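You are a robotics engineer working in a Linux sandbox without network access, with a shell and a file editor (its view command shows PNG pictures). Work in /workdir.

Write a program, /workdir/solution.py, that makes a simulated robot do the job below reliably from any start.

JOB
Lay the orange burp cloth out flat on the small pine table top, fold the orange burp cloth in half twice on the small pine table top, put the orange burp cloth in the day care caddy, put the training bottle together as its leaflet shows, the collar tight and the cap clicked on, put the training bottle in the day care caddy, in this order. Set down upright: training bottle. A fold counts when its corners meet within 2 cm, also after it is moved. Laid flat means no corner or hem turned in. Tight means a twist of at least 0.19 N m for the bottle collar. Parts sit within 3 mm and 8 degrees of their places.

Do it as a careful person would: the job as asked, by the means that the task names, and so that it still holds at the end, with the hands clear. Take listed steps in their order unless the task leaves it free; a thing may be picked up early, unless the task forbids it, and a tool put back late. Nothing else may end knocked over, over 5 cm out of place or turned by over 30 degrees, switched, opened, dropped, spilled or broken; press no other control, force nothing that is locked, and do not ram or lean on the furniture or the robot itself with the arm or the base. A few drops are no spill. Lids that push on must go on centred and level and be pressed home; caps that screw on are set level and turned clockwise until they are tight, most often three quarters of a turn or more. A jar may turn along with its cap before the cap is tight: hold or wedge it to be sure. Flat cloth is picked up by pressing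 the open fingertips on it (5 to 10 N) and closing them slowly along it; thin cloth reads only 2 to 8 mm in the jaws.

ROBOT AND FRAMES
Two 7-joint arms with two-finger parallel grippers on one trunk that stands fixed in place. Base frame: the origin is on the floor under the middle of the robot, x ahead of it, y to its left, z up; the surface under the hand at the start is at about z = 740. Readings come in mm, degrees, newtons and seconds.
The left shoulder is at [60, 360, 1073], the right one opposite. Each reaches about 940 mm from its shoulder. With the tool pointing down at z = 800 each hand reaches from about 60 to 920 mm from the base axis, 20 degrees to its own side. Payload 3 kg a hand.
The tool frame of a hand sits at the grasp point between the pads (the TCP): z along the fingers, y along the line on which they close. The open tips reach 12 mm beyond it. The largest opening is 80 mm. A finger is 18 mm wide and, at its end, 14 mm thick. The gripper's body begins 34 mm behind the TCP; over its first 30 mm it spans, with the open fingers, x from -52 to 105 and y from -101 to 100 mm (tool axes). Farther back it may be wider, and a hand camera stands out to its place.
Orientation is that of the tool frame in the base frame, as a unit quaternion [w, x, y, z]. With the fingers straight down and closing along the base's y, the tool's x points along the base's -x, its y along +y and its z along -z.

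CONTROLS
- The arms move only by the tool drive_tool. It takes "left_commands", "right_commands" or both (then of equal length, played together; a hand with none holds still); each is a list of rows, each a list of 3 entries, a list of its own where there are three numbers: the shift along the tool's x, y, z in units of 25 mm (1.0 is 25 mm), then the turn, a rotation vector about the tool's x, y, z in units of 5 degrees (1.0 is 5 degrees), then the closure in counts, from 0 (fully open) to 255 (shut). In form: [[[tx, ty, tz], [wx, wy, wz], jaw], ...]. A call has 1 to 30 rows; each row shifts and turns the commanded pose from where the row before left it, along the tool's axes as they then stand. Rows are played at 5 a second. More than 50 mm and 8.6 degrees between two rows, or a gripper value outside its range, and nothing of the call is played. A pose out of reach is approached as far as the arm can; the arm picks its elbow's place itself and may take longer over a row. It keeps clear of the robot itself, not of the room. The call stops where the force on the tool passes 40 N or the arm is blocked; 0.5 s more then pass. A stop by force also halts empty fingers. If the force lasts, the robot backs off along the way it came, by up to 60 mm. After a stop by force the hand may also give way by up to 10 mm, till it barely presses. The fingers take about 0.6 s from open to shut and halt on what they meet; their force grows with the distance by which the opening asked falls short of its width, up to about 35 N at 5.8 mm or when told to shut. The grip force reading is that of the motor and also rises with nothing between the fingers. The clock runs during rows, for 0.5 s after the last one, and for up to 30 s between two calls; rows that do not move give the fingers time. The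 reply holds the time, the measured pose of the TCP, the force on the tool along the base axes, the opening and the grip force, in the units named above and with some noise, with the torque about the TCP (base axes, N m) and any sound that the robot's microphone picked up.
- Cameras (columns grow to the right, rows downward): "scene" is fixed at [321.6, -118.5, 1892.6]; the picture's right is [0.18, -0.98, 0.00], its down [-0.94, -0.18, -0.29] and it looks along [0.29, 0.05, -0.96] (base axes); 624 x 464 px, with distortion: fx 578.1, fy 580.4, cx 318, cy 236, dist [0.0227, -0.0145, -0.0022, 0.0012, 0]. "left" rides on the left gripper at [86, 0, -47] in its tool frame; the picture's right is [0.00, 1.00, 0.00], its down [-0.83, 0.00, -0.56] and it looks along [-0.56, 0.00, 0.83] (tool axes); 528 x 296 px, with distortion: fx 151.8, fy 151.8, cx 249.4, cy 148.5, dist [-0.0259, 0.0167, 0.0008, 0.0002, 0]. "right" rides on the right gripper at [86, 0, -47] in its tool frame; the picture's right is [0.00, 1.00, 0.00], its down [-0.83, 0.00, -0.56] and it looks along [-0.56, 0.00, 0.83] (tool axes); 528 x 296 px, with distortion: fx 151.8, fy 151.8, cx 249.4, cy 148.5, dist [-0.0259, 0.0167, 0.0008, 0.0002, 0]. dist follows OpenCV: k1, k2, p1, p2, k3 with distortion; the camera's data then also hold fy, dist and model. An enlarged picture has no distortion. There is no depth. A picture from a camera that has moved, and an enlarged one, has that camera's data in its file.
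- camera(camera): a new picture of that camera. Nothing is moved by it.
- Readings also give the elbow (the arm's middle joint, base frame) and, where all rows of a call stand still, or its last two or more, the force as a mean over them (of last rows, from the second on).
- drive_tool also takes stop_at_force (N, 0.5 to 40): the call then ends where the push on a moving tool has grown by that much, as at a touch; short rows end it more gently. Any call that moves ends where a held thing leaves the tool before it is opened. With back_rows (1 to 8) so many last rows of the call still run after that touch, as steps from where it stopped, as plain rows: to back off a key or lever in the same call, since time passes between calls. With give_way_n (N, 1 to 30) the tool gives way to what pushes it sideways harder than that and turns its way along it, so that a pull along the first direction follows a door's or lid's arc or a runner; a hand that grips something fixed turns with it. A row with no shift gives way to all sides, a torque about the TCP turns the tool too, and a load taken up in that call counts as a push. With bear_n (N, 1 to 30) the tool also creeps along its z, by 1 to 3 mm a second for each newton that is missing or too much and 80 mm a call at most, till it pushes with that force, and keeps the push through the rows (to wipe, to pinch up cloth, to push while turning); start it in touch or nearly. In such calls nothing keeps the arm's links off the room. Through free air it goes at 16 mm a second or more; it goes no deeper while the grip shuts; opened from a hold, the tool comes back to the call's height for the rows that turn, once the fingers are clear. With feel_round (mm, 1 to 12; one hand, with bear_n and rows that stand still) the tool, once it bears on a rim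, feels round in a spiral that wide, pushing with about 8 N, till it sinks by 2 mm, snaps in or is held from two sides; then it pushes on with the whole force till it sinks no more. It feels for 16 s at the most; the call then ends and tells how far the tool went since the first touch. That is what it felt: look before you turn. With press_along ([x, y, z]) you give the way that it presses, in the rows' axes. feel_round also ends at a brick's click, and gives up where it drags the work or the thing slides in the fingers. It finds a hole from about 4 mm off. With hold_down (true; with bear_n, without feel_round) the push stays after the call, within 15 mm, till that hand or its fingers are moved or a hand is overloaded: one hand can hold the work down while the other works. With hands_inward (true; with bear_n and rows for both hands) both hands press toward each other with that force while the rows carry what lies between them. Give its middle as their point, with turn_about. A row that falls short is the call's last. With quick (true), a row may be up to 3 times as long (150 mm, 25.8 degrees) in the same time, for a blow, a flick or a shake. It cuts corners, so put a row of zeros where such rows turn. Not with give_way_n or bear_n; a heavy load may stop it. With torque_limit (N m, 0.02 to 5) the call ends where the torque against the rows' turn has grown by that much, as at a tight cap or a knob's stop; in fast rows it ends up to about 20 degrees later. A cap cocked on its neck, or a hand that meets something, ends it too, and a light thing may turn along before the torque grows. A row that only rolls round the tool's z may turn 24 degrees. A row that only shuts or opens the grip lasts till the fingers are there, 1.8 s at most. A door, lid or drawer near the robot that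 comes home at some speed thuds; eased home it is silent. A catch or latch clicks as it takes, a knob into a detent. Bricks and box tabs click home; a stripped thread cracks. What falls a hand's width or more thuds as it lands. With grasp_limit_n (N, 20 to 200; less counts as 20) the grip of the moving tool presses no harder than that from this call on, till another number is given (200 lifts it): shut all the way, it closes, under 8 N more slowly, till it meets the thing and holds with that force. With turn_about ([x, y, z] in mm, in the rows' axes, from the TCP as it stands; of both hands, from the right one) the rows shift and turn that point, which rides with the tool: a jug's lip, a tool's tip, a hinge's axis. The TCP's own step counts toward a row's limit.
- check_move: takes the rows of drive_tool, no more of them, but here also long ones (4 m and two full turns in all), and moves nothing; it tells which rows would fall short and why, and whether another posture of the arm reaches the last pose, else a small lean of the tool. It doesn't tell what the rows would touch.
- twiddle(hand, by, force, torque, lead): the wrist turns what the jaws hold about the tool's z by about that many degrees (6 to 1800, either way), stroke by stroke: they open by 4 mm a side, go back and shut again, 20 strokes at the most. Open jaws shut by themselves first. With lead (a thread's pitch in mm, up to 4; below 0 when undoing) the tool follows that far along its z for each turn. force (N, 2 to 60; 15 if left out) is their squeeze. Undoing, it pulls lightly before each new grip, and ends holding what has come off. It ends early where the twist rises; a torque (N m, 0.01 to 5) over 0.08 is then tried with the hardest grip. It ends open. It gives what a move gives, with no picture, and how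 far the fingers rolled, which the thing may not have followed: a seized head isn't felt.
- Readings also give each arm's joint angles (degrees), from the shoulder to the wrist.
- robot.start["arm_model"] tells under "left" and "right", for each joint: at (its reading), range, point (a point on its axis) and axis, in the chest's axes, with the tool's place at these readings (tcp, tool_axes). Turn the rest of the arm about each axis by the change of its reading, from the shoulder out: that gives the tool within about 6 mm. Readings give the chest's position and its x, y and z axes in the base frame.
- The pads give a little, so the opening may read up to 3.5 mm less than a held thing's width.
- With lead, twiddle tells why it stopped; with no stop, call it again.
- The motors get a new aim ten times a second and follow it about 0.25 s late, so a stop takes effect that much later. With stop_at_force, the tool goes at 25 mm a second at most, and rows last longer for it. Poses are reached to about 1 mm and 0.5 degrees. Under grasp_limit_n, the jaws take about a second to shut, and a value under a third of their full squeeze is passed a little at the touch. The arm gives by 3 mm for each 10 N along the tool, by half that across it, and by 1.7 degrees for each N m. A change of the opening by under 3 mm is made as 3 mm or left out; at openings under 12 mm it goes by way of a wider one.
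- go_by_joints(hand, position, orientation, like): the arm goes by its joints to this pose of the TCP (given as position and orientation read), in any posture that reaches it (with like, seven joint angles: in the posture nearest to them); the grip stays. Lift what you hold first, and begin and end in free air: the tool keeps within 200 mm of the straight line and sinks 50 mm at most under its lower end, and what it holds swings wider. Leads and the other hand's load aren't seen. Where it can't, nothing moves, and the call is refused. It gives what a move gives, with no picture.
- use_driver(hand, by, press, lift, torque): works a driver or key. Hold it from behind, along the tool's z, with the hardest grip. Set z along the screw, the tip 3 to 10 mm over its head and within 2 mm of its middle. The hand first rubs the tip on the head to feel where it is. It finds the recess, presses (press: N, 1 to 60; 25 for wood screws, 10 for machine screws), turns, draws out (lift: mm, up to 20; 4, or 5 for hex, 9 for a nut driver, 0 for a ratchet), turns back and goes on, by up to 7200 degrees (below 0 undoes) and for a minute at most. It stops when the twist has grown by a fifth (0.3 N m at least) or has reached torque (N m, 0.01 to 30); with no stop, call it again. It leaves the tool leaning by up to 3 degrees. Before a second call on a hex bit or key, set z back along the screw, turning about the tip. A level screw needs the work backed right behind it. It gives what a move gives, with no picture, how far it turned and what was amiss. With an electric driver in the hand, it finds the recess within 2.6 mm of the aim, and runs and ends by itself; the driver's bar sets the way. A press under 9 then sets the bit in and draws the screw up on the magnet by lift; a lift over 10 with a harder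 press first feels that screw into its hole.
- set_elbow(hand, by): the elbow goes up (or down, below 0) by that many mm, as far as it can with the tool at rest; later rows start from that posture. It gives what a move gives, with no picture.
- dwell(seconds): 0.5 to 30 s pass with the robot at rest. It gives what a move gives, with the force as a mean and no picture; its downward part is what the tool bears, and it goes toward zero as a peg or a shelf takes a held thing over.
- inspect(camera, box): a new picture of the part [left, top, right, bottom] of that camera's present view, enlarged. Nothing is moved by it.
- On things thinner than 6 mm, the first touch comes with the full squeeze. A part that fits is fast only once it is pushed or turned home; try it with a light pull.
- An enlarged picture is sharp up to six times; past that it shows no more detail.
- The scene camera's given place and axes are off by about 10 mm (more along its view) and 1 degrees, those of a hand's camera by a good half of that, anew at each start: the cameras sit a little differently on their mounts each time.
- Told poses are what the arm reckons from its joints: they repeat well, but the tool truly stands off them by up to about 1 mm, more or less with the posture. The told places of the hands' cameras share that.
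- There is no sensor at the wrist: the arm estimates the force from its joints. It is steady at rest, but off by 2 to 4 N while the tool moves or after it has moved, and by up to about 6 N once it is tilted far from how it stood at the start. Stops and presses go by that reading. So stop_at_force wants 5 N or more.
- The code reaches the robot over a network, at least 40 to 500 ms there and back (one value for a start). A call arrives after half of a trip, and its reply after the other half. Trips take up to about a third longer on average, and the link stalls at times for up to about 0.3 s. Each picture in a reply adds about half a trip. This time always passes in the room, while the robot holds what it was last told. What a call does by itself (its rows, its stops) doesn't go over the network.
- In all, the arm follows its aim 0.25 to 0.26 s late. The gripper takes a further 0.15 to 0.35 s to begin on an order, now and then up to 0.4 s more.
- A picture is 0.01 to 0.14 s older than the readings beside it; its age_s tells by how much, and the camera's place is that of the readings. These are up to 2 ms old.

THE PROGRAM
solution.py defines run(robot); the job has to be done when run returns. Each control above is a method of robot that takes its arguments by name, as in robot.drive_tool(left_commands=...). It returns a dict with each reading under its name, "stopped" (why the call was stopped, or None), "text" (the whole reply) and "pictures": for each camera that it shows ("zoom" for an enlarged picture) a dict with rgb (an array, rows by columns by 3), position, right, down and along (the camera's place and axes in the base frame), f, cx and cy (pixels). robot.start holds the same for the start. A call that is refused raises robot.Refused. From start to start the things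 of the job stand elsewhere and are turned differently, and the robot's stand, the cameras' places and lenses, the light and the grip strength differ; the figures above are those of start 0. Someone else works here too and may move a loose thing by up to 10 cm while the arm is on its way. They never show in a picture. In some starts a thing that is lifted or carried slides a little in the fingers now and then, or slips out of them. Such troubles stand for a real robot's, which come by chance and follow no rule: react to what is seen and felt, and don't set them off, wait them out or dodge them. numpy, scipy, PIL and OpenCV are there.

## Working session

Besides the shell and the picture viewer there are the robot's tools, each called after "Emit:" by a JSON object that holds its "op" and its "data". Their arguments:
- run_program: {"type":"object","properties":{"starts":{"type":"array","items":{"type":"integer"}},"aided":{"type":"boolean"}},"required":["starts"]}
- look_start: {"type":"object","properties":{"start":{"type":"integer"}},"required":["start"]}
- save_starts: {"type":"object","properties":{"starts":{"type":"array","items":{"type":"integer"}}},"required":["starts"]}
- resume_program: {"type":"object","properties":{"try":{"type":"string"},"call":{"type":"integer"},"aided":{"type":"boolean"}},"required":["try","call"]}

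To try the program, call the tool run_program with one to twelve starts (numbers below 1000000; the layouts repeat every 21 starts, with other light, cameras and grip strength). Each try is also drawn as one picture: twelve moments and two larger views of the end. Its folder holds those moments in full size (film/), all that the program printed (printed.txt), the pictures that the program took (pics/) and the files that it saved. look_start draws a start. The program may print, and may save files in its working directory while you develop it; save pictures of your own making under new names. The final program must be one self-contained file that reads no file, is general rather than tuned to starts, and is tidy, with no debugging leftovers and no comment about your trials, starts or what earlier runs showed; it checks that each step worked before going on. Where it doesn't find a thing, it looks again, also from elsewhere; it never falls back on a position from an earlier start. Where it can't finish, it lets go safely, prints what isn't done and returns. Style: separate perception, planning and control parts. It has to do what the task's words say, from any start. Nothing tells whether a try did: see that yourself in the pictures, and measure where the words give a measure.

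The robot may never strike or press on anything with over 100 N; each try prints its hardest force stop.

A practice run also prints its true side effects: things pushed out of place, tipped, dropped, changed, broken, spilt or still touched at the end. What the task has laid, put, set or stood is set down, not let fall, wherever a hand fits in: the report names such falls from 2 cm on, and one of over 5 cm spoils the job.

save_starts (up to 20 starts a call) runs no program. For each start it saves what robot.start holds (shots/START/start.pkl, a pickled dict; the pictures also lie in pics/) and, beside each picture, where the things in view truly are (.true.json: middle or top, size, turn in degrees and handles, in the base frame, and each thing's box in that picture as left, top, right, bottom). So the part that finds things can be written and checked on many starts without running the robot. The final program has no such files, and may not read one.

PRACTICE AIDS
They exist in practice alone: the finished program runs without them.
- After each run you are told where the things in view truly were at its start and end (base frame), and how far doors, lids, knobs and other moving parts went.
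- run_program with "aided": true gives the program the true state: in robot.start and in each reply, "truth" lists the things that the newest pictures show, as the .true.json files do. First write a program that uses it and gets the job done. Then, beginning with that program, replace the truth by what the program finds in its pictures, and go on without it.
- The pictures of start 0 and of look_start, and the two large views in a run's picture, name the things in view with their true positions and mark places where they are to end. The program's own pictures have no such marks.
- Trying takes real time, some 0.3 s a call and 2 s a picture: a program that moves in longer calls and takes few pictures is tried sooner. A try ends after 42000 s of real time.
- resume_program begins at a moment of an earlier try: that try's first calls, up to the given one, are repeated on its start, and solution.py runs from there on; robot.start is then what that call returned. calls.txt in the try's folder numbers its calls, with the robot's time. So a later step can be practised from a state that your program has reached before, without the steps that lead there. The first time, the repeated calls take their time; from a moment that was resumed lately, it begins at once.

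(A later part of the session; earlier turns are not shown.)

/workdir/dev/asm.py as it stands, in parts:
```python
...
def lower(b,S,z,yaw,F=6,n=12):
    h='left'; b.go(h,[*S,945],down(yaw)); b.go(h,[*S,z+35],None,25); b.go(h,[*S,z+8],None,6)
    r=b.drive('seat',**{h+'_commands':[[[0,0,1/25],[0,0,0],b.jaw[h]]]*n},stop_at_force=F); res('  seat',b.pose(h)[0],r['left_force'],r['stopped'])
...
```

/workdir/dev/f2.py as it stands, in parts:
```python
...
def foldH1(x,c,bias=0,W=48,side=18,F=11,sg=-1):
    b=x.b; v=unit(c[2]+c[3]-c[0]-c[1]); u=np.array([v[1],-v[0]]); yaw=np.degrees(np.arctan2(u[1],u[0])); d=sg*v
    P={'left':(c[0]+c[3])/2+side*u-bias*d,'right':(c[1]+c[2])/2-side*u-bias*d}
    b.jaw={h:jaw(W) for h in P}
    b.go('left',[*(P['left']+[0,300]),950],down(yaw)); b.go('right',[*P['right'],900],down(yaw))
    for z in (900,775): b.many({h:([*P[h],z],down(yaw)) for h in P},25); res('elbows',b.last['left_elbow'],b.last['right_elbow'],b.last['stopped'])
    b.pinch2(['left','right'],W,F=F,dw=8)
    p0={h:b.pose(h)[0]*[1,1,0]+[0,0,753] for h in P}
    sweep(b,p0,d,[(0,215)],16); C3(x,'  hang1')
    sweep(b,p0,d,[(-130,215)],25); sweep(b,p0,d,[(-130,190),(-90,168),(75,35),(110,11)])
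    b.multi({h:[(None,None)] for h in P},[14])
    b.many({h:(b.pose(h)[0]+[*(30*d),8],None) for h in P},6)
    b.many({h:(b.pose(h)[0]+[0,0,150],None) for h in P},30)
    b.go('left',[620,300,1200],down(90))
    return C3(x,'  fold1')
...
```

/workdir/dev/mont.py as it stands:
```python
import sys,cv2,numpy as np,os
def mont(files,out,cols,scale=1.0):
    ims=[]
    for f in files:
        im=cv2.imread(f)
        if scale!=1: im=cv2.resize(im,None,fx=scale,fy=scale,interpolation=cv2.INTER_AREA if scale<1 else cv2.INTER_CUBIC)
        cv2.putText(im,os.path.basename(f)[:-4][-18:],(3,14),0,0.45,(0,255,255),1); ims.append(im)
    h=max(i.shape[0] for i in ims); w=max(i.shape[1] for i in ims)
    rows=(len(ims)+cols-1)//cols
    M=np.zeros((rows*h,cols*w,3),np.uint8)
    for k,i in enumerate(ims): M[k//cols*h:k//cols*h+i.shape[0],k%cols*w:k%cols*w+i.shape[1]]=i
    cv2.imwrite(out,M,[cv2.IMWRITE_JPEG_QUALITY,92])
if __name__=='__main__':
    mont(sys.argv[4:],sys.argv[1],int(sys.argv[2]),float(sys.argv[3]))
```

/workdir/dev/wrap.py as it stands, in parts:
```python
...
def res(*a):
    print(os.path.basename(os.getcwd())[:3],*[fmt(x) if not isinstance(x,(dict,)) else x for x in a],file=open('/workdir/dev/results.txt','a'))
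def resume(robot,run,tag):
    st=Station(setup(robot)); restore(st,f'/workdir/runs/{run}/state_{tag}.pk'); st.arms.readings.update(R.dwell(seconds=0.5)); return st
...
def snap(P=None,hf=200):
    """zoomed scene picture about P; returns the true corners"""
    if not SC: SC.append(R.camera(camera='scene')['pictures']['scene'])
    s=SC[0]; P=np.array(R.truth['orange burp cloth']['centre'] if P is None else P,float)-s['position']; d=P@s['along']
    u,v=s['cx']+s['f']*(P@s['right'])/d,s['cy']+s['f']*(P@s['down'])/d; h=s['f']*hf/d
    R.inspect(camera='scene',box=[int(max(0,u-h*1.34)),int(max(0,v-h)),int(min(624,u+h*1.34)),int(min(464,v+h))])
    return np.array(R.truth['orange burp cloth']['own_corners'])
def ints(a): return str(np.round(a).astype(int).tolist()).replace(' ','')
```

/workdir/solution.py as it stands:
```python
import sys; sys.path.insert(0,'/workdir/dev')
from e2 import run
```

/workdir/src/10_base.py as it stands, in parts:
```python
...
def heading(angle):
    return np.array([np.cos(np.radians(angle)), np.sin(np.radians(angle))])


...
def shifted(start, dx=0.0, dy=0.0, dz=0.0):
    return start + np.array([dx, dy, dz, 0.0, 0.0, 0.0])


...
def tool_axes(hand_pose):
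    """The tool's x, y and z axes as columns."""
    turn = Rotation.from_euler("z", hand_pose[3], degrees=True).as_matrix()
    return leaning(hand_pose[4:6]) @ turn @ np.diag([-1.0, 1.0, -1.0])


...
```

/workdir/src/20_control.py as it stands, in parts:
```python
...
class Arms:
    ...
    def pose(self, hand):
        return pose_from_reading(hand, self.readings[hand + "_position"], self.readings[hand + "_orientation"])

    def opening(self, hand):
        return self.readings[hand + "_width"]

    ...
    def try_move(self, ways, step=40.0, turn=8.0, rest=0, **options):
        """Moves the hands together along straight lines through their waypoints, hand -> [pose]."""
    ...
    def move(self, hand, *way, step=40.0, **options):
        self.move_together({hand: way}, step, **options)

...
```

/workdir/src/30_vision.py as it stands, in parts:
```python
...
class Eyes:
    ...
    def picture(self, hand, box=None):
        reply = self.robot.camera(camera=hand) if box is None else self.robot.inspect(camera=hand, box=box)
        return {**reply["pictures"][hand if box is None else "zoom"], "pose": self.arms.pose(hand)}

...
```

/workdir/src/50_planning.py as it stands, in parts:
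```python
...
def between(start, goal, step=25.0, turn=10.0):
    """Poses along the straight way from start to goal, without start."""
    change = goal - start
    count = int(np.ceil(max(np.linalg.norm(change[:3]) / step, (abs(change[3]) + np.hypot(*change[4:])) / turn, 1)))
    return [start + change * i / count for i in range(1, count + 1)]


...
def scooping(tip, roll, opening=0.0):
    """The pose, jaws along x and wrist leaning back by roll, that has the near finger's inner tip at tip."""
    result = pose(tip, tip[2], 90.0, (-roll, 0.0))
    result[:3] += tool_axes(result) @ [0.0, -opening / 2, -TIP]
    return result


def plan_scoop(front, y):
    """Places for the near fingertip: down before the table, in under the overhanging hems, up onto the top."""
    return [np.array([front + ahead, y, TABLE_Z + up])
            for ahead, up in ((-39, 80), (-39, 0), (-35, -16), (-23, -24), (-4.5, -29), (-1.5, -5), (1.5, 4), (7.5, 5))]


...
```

Emit:
{"op": "resume_program", "data": {"try": "084_start18", "call": 106, "aided": true}}

```text
start 18: the program ran to its end; ended at 260 s after 44 calls; force stops 0; side effects: none; picture: runs/087_start18/film.png
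truly, at the start (base frame, mm): orange burp cloth middle [413.0, -72.0, 751.0], its own corners [[318.0, -171.0, 741.0], [557.0, -235.0, 745.0], [509.0, 31.0, 741.0], [269.0, 91.0, 742.0]], 60% lying open; small pine table top top [610.0, -82.0, 740.0], turned 90.0 degrees; day caddy top [470.0, -395.0, 744.0], turned -90.0 degrees; training bottle middle [541.0, 211.0, 789.0], turned -7.0 degrees; name band middle [765.0, 264.0, 749.0], turned -86.0 degrees; handle ring middle [308.0, 289.0, 757.0], turned 73.0 degrees; air vent middle [415.0, 147.0, 751.0], turned 150.0 degrees; bottle nipple middle [642.0, 163.0, 758.0], turned -101.0 degrees; bottle collar middle [315.0, 158.0, 752.0], turned -32.0 degrees; travel cap middle [793.0, 166.0, 761.0], turned 102.0 degrees; bottle leaflet middle [794.0, -157.0, 873.0], turned -96.0 degrees; day care caddy middle [470.0, -395.0, 770.0], turned -90.0 degrees; chocolate chip blondie middle [510.0, 483.0, 754.0], turned -93.0 degrees
truly, at the end (base frame, mm): orange burp cloth middle [509.0, -64.0, 741.0], its own corners [[379.0, -251.0, 741.0], [642.0, -251.0, 741.0], [633.0, 128.0, 741.0], [365.0, 112.0, 741.0]], 96% lying open; small pine table top top [610.0, -82.0, 740.0], turned 90.0 degrees; day caddy top [470.0, -395.0, 744.0], turned -90.0 degrees; training bottle middle [537.0, 240.0, 789.0], turned -4.0 degrees; name band middle [765.0, 264.0, 749.0], turned -86.0 degrees; handle ring middle [308.0, 289.0, 757.0], turned 73.0 degrees; air vent middle [415.0, 170.0, 751.0], turned 153.0 degrees; bottle nipple middle [642.0, 163.0, 758.0], turned -101.0 degrees; bottle collar middle [436.0, 319.0, 752.0], turned 60.0 degrees; travel cap middle [793.0, 166.0, 761.0], turned 102.0 degrees; lemon bar middle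 [400.0, 483.0, 754.0], turned -89.0 degrees; chocolate chip blondie middle [510.0, 483.0, 754.0], turned -93.0 degrees; bottle leaflet middle [794.0, -157.0, 873.0], turned -96.0 degrees; small baking sheet middle [455.0, 520.0, 746.0], turned -90.0 degrees; fudge brownie middle [400.0, 558.0, 754.0], turned -87.0 degrees; raspberry bar middle [510.0, 558.0, 754.0], turned -91.0 degrees
```

```bash
cd /workdir; cat dev/results.txt
```

```text
085 {'limit': 20}
085    start R near,far [[-137,-20,-12],[139,-22,-12]] L [[-139,15,-13],[136,17,-13]] gaps [[276,-2,0],[275,2,0]] w 47.80 47.80
085    pinch R near,far [[-112,-23,-13],[118,-21,-13]] L [[-118,17,-13],[116,20,-13]] gaps [[230,2,0],[234,3,0]] w 2.20 2.20
085    hang R near,far [[-13,-20,-130],[4,-20,-133]] L [[-14,13,-134],[14,13,-132]] gaps [[17,0,-3],[28,0,2]] w 2.20 2.20
085    laid R near,far [[-117,-22,-23],[-114,-21,-24]] L [[-121,17,-24],[-112,21,-24]] gaps [[3,1,-1],[9,4,0]] w 2.20 2.20
085    final R near,far [[-148,-21,-161],[-145,-20,-162]] L [[-151,16,-160],[-141,20,-160]] gaps [[3,1,-1],[10,4,0]] w 14.20 14.20
086 {'limit': 200}
086    start R near,far [[-137,-20,-12],[139,-22,-12]] L [[-139,16,-12],[136,18,-12]] gaps [[276,-2,0],[275,2,0]] w 47.50 47.80
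086    pinch R near,far [[-112,-23,-13],[117,-22,-13]] L [[-118,17,-12],[117,20,-12]] gaps [[229,1,0],[235,3,0]] w 1.90 1.90
086    hang R near,far [[-16,-19,-131],[1,-20,-135]] L [[-16,14,-134],[10,16,-134]] gaps [[17,-1,-4],[26,2,0]] w 1.90 1.90
086    laid R near,far [[-117,-22,-22],[-113,-20,-23]] L [[-121,17,-23],[-111,20,-23]] gaps [[4,2,-1],[10,3,0]] w 1.90 1.90
086    final R near,far [[-147,-20,-161],[-143,-18,-162]] L [[-153,16,-161],[-142,20,-161]] gaps [[4,2,-1],[11,4,0]] w 13.90 13.90
087 {'W': 32}
087    start R near,far [[-137,-19,-12],[139,-21,-12]] L [[-139,16,-12],[136,18,-12]] gaps [[276,-2,0],[275,2,0]] w 31.90 31.90
087    pinch R near,far [[-118,-24,-12],[122,-23,-12]] L [[-125,17,-12],[121,20,-12]] gaps [[240,1,0],[246,3,0]] w 0.00 0.00
087    hang R near,far [[-130,-19,-146],[133,-19,-146]] L [[-148,5,-147],[120,21,-147]] gaps [[263,0,0],[268,16,0]] w 0.00 0.00
087    laid R near,far [[-201,-18,-23],[62,-18,-23]] L [[-217,6,-23],[51,22,-23]] gaps [[263,0,0],[268,16,0]] w 0.00 0.00
087    final R near,far [[-231,-18,-160],[32,-18,-160]] L [[-248,6,-160],[20,22,-160]] gaps [[263,0,0],[268,16,0]] w 13.90 13.90
```

```bash
cd /workdir && cat > dev/e2.py <<'EOF'
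from wrap import *
import wrap
def run(robot):
    st=resume(robot,'084_start18','flat'); a=st.arms; hs=[LEFT,RIGHT]; a.asked_opening={h:0. for h in hs}
    P={h:pose(a.pose(h),753,a.pose(h)[3]) for h in hs}; u=heading(0.)
    def rep(tag,**k):
        C=snap(**k); T={h:a.pose(h)[:3] for h in hs}
        res('  ',tag,'R near,far',ints(C[[0,1]]-T[RIGHT]),'L',ints(C[[3,2]]-T[LEFT]),'gaps',ints([C[1]-C[0],C[2]-C[3]]),'w',a.opening(RIGHT),a.opening(LEFT))
    at=lambda *p:{h:[shifted(P[h],*(s*u),z) for s,z in p] for h in hs}
    rep('pinch'); [st.eyes.picture(h) for h in hs]
    path=[(-130,118),(-80,98),(30,30),(70,11)]
    a.try_move(at((0,135)),step=16.); rep('hang')
    a.try_move(at((-130,135)),step=12.)
    for p in path: a.try_move(at(p),step=12.)
    rep('paused')
    for k in range(2):
        a.try_move(at((0,135),(-130,135)),step=16.); a.try_move(at(*path),step=12.); rep('fluent')
EOF
sed -i 's/from e1/from e2/' solution.py; : > dev/results.txt
```

```text
(no output)
```

Emit:
{"op": "resume_program", "data": {"try": "084_start18", "call": 119, "aided": true}}

```text
start 18: the program ran to its end; ended at 250 s after 19 calls; force stops 0; side effects: burp cloth is still touched; picture: runs/088_start18/film.png
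truly, at the start (base frame, mm): orange burp cloth middle [413.0, -72.0, 751.0], its own corners [[318.0, -171.0, 741.0], [557.0, -235.0, 745.0], [509.0, 31.0, 741.0], [269.0, 91.0, 742.0]], 60% lying open; small pine table top top [610.0, -82.0, 740.0], turned 90.0 degrees; day caddy top [470.0, -395.0, 744.0], turned -90.0 degrees; training bottle middle [541.0, 211.0, 789.0], turned -7.0 degrees; name band middle [765.0, 264.0, 749.0], turned -86.0 degrees; handle ring middle [308.0, 289.0, 757.0], turned 73.0 degrees; air vent middle [415.0, 147.0, 751.0], turned 150.0 degrees; bottle nipple middle [642.0, 163.0, 758.0], turned -101.0 degrees; bottle collar middle [315.0, 158.0, 752.0], turned -32.0 degrees; travel cap middle [793.0, 166.0, 761.0], turned 102.0 degrees; bottle leaflet middle [794.0, -157.0, 873.0], turned -96.0 degrees; day care caddy middle [470.0, -395.0, 770.0], turned -90.0 degrees; chocolate chip blondie middle [510.0, 483.0, 754.0], turned -93.0 degrees
truly, at the end (base frame, mm): orange burp cloth middle [532.0, -55.0, 744.0], its own corners [[459.0, -246.0, 743.0], [463.0, -238.0, 741.0], [491.0, 141.0, 741.0], [485.0, 129.0, 742.0]], 45% lying open; day caddy top [470.0, -395.0, 744.0], turned -90.0 degrees; training bottle middle [537.0, 240.0, 789.0], turned -4.0 degrees; name band middle [765.0, 264.0, 749.0], turned -86.0 degrees; handle ring middle [308.0, 289.0, 757.0], turned 73.0 degrees; air vent middle [415.0, 170.0, 751.0], turned 153.0 degrees; bottle nipple middle [642.0, 163.0, 758.0], turned -101.0 degrees; bottle collar middle [436.0, 319.0, 752.0], turned 60.0 degrees; travel cap middle [793.0, 166.0, 761.0], turned 102.0 degrees; day care caddy middle [470.0, -395.0, 770.0], turned -90.0 degrees; bottle leaflet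 middle [794.0, -157.0, 873.0], turned -96.0 degrees; chocolate chip blondie middle [510.0, 483.0, 754.0], turned -93.0 degrees; lemon bar middle [400.0, 483.0, 754.0], turned -89.0 degrees; small baking sheet middle [455.0, 520.0, 746.0], turned -90.0 degrees
```

```bash
cd /workdir; cat dev/results.txt; ls runs/088_start18/pics | grep png | tr '\n' ' '
```

```text
088    pinch R near,far [[-116,-16,-17],[120,-14,-17]] L [[-98,11,-18],[105,27,-18]] gaps [[237,2,0],[203,16,0]] w 1.90 2.20
088    hang R near,far [[-10,-12,-131],[3,-6,-135]] L [[-35,11,-102],[7,32,-102]] gaps [[13,7,-4],[42,21,0]] w 1.90 2.20
088    paused R near,far [[-118,-16,-23],[-115,-2,-23]] L [[-102,16,-22],[-81,32,-22]] gaps [[3,14,0],[21,16,0]] w 1.90 2.20
088    fluent R near,far [[-117,-16,-21],[-113,-10,-23]] L [[-98,22,-22],[-96,33,-23]] gaps [[4,6,-2],[2,11,-1]] w 1.90 2.20
088    fluent R near,far [[-118,-14,-21],[-114,-6,-23]] L [[-95,20,-22],[-89,32,-23]] gaps [[4,8,-2],[6,12,-1]] w 1.90 2.20
153_scene.png 154_zoom.png 155_left.png 156_right.png 158_zoom.png 165_zoom.png 168_zoom.png 172_zoom.png 
```

```bash
cd /workdir && P=runs/088_start18/pics; python dev/mont.py /tmp/m.jpg 2 1.0 $P/155_left.png $P/156_right.png $P/154_zoom.png $P/158_zoom.png; grep -v '^#' runs/085_start18/calls.log | grep bear_n | cut -c1-330;  grep -v '^#' runs/086_start18/calls.log | grep bear_n | cut -c1-330; grep -v '^#' runs/084_start0/calls.log | sed -n '86,88p' | cut -c1-200
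```

```text
15 214.2 drive_tool {'bear_n': 11, 'grasp_limit_n': 20} l[3] [512.7, 106.6, 753.7] F[-2.1, 2.0, 13.6] Tz0.35 w47.8 g0.5 r[3] [510.7, -231.9, 753.5] F[-1.6, 1.1, 11.0] Tz-0.01 w47.8 g0.5 ["left joints allow a turn about the tool's z of: [360.0, -50.0]", "right joints allow a turn about the tool's z of: [60.0, -360.0]"]
19 218.8 drive_tool {'bear_n': 11} l[8] [512.9, 106.2, 753.6] F[-0.9, -0.2, 11.1] Tz0.18 w2.2 g20.9 r[8] [510.9, -231.8, 753.6] F[-3.2, -2.1, 13.3] Tz-0.15 w2.2 g21.0 ["left joints allow a turn about the tool's z of: [360.0, -50.0]", "right joints allow a turn about the tool's z of: [60.0, -360.0]"]
15 214.2 drive_tool {'bear_n': 11, 'grasp_limit_n': 200} l[3] [512.8, 106.0, 753.4] F[-1.1, 1.5, 11.3] Tz0.41 w47.8 g0.7 r[3] [511.1, -231.9, 753.5] F[-4.3, -0.3, 12.9] Tz0.02 w47.5 g0.1 ["left joints allow a turn about the tool's z of: [360.0, -50.0]", "right joints allow a turn about the tool's z of: [60.0, -360.0]"]
19 223.5 drive_tool {'bear_n': 11} l[8] [513.0, 105.9, 753.5] F[-0.1, 1.1, 11.5] Tz0.17 w1.9 g35.1 r[8] [511.6, -232.2, 753.6] F[0.3, 1.2, 8.2] Tz0.01 w1.9 g35.1 ["left joints allow a turn about the tool's z of: [360.0, -50.0]", "right joints allow a turn about the tool's z of: [60.0, -360.0]"]
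86 160.6 drive_tool {'bear_n': 11} l[3] [539.8, 104.9, 753.3] F[-3.4, 2.0, 13.0] Tz0.17 w47.9 g0.1 r[3] [538.5, -234.5, 752.9] F[-0.3, -2.2, 10.3] Tz0.06 w48.0 g0.0 ["left joints allow a turn about th
87 165.6 drive_tool {'bear_n': 11} l[8] [540.4, 104.2, 753.3] F[0.4, 2.2, 11.3] Tz-0.03 w2.2 g21.6 r[8] [538.7, -234.2, 752.9] F[-0.4, 1.0, 11.6] Tz-0.03 w2.0 g32.7 ["left joints allow a turn about th
88 166.9 drive_tool  l[3] [535.8, 105.6, 757.9] F[0.3, -0.7, -1.9] Tz0.13 w2.2 g20.1 r[3] [538.6, -236.0, 759.4] F[-0.5, 0.5, 1.9] Tz-0.14 w2.0 g33.0 ["left joints allow a turn about the tool's z of: 
```

View /tmp/m.jpg

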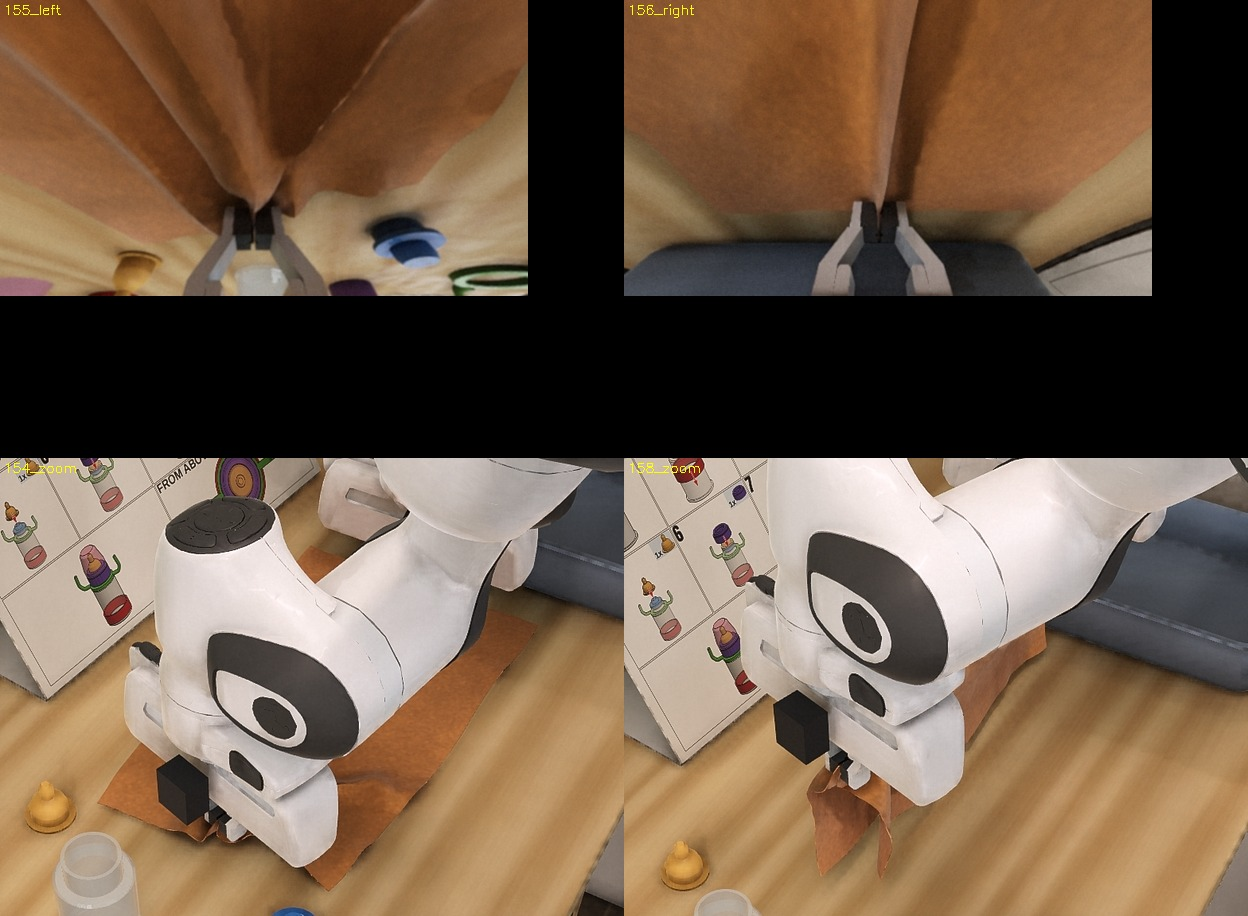

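```bash
cd /workdir && cat > dev/e2.py <<'EOF'
from wrap import *
import wrap
def rows(a,h,track):
    track=[a.pose(h),*track]; ax=[tool_axes(p) for p in track]
    return [[(ax[i].T@(track[i+1][:3]-track[i][:3])/25).tolist(),(Rotation.from_matrix(ax[i].T@ax[i+1]).as_rotvec(degrees=True)/5).tolist(),0] for i in range(len(track)-1)]
def run(robot):
    st=resume(robot,'084_start18','fold2'); a=st.arms; h=RIGHT
    def probe(tag):
        res(tag,a.readings['right_joint angles'],a.readings['right_elbow'])
        for roll in (25,20,15):
            out=[]
            for y in (-160,-140,-120,-100,-80,-60,-40):
                way=[scooping(t,roll,80) for t in plan_scoop(250,y)]; tr=[way[0]]+[p for u,v in zip(way,way[1:]) for p in between(u,v,12)]
                r=robot.check_move(right_commands=rows(a,h,tr)); t=r['text']
                if roll==25 and y in(-100,-160): res('   ',y,t[:420].replace('\n',' | '))
                out.append('%d:%s'%(y,'ok' if 'short' not in t or 'no row' in t.lower() else 'X'))
            res(roll,*out)
    a.move(h,scooping(plan_scoop(250,-95)[0],25,80)); probe('as is')
    for by in (60,-120):
        a.readings.update(robot.set_elbow(hand=h,by=by)); probe('elbow%+d'%by)
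EOF
: > dev/results.txt
```

```text
(no output)
```

Emit:
{"op": "resume_program", "data": {"try": "084_start18", "call": 233, "aided": true}}

```text
start 18: the program ran to its end; ended at 434 s after 67 calls; force stops 0; side effects: none; picture: runs/089_start18/film.png
truly, at the start (base frame, mm): orange burp cloth middle [413.0, -72.0, 751.0], its own corners [[318.0, -171.0, 741.0], [557.0, -235.0, 745.0], [509.0, 31.0, 741.0], [269.0, 91.0, 742.0]], 60% lying open; small pine table top top [610.0, -82.0, 740.0], turned 90.0 degrees; day caddy top [470.0, -395.0, 744.0], turned -90.0 degrees; training bottle middle [541.0, 211.0, 789.0], turned -7.0 degrees; name band middle [765.0, 264.0, 749.0], turned -86.0 degrees; handle ring middle [308.0, 289.0, 757.0], turned 73.0 degrees; air vent middle [415.0, 147.0, 751.0], turned 150.0 degrees; bottle nipple middle [642.0, 163.0, 758.0], turned -101.0 degrees; bottle collar middle [315.0, 158.0, 752.0], turned -32.0 degrees; travel cap middle [793.0, 166.0, 761.0], turned 102.0 degrees; bottle leaflet middle [794.0, -157.0, 873.0], turned -96.0 degrees; day care caddy middle [470.0, -395.0, 770.0], turned -90.0 degrees; chocolate chip blondie middle [510.0, 483.0, 754.0], turned -93.0 degrees
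truly, at the end (base frame, mm): orange burp cloth middle [336.0, -111.0, 744.0], its own corners [[258.0, -38.0, 741.0], [271.0, -39.0, 741.0], [235.0, -69.0, 754.0], [245.0, -36.0, 742.0]], 27% lying open; small pine table top top [610.0, -82.0, 740.0], turned 90.0 degrees; training bottle middle [537.0, 240.0, 789.0], turned -4.0 degrees; name band middle [765.0, 264.0, 749.0], turned -86.0 degrees; handle ring middle [308.0, 289.0, 757.0], turned 73.0 degrees; air vent middle [415.0, 170.0, 751.0], turned 153.0 degrees; bottle nipple middle [642.0, 163.0, 758.0], turned -101.0 degrees; bottle collar middle [436.0, 319.0, 752.0], turned 60.0 degrees; travel cap middle [793.0, 166.0, 761.0], turned 102.0 degrees; lemon bar middle [400.0, 483.0, 754.0], turned -89.0 degrees; chocolate chip blondie middle [510.0, 483.0, 754.0], turned -93.0 degrees; small baking sheet middle [455.0, 520.0, 746.0], turned -90.0 degrees; fudge brownie middle [400.0, 558.0, 754.0], turned -87.0 degrees; day care caddy middle [470.0, -395.0, 770.0], turned -90.0 degrees; raspberry bar middle [510.0, 558.0, 754.0], turned -91.0 degrees
```

```bash
cd /workdir; cat dev/results.txt
```

```text
089 as is (-12.20 -31.90 104.30 170.30 64.30 6.30 -60.20) (-103.00 -243.10 1331.10)
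089     -160 right hand would fall short: row 1, 11, 12, 13, 14, 15 (row 1: joint 4 at its end (1 is at the shoulder); short by 19.0 mm and 0.0 degrees; another posture of the arm reaches the last pose)
089     -100 right hand would fall short: row 11, 12, 13, 14 (row 11: the arm would meet the robot's body; short by 6.0 mm and 0.0 degrees; another posture of the arm reaches the last pose)
089 25 -160:X -140:X -120:X -100:X -80:X -60:X -40:X
089 20 -160:X -140:ok -120:ok -100:ok -80:ok -60:ok -40:ok
089 15 -160:X -140:ok -120:ok -100:ok -80:ok -60:ok -40:ok
089 elbow+60 (-12.20 -31.20 103.90 170.60 62.50 5.70 -58.80) (-100.00 -243.00 1333.10)
089     -160 right hand would fall short: row 1, 11, 12, 13, 14, 15 (row 1: joint 4 at its end (1 is at the shoulder); short by 19.0 mm and 0.0 degrees; another posture of the arm reaches the last pose)
089     -100 right hand would fall short: row 11, 12, 13, 14 (row 11: the arm would meet the robot's body; short by 6.0 mm and 0.0 degrees; another posture of the arm reaches the last pose)
089 25 -160:X -140:X -120:X -100:X -80:X -60:X -40:X
089 20 -160:X -140:ok -120:ok -100:ok -80:ok -60:ok -40:ok
089 15 -160:X -140:ok -120:ok -100:ok -80:ok -60:ok -40:ok
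089 elbow-120 (-3.60 -58.90 104.10 167.40 87.70 32.50 -72.80) (-215.90 -263.10 1219.00)
089     -160 right hand would fall short: row 1, 11, 12, 13, 14, 15 (row 1: joint 4 at its end (1 is at the shoulder); short by 18.0 mm and 0.0 degrees; another posture of the arm reaches the last pose)
089     -100 right hand would fall short: row 11, 12, 13, 14 (row 11: the arm would meet the robot's body; short by 7.0 mm and 0.0 degrees; another posture of the arm reaches the last pose)
089 25 -160:X -140:X -120:X -100:X -80:X -60:X -40:X
089 20 -160:X -140:X -120:X -100:X -80:X -60:X -40:X
089 15 -160:X -140:ok -120:ok -100:ok -80:ok -60:ok -40:ok
```

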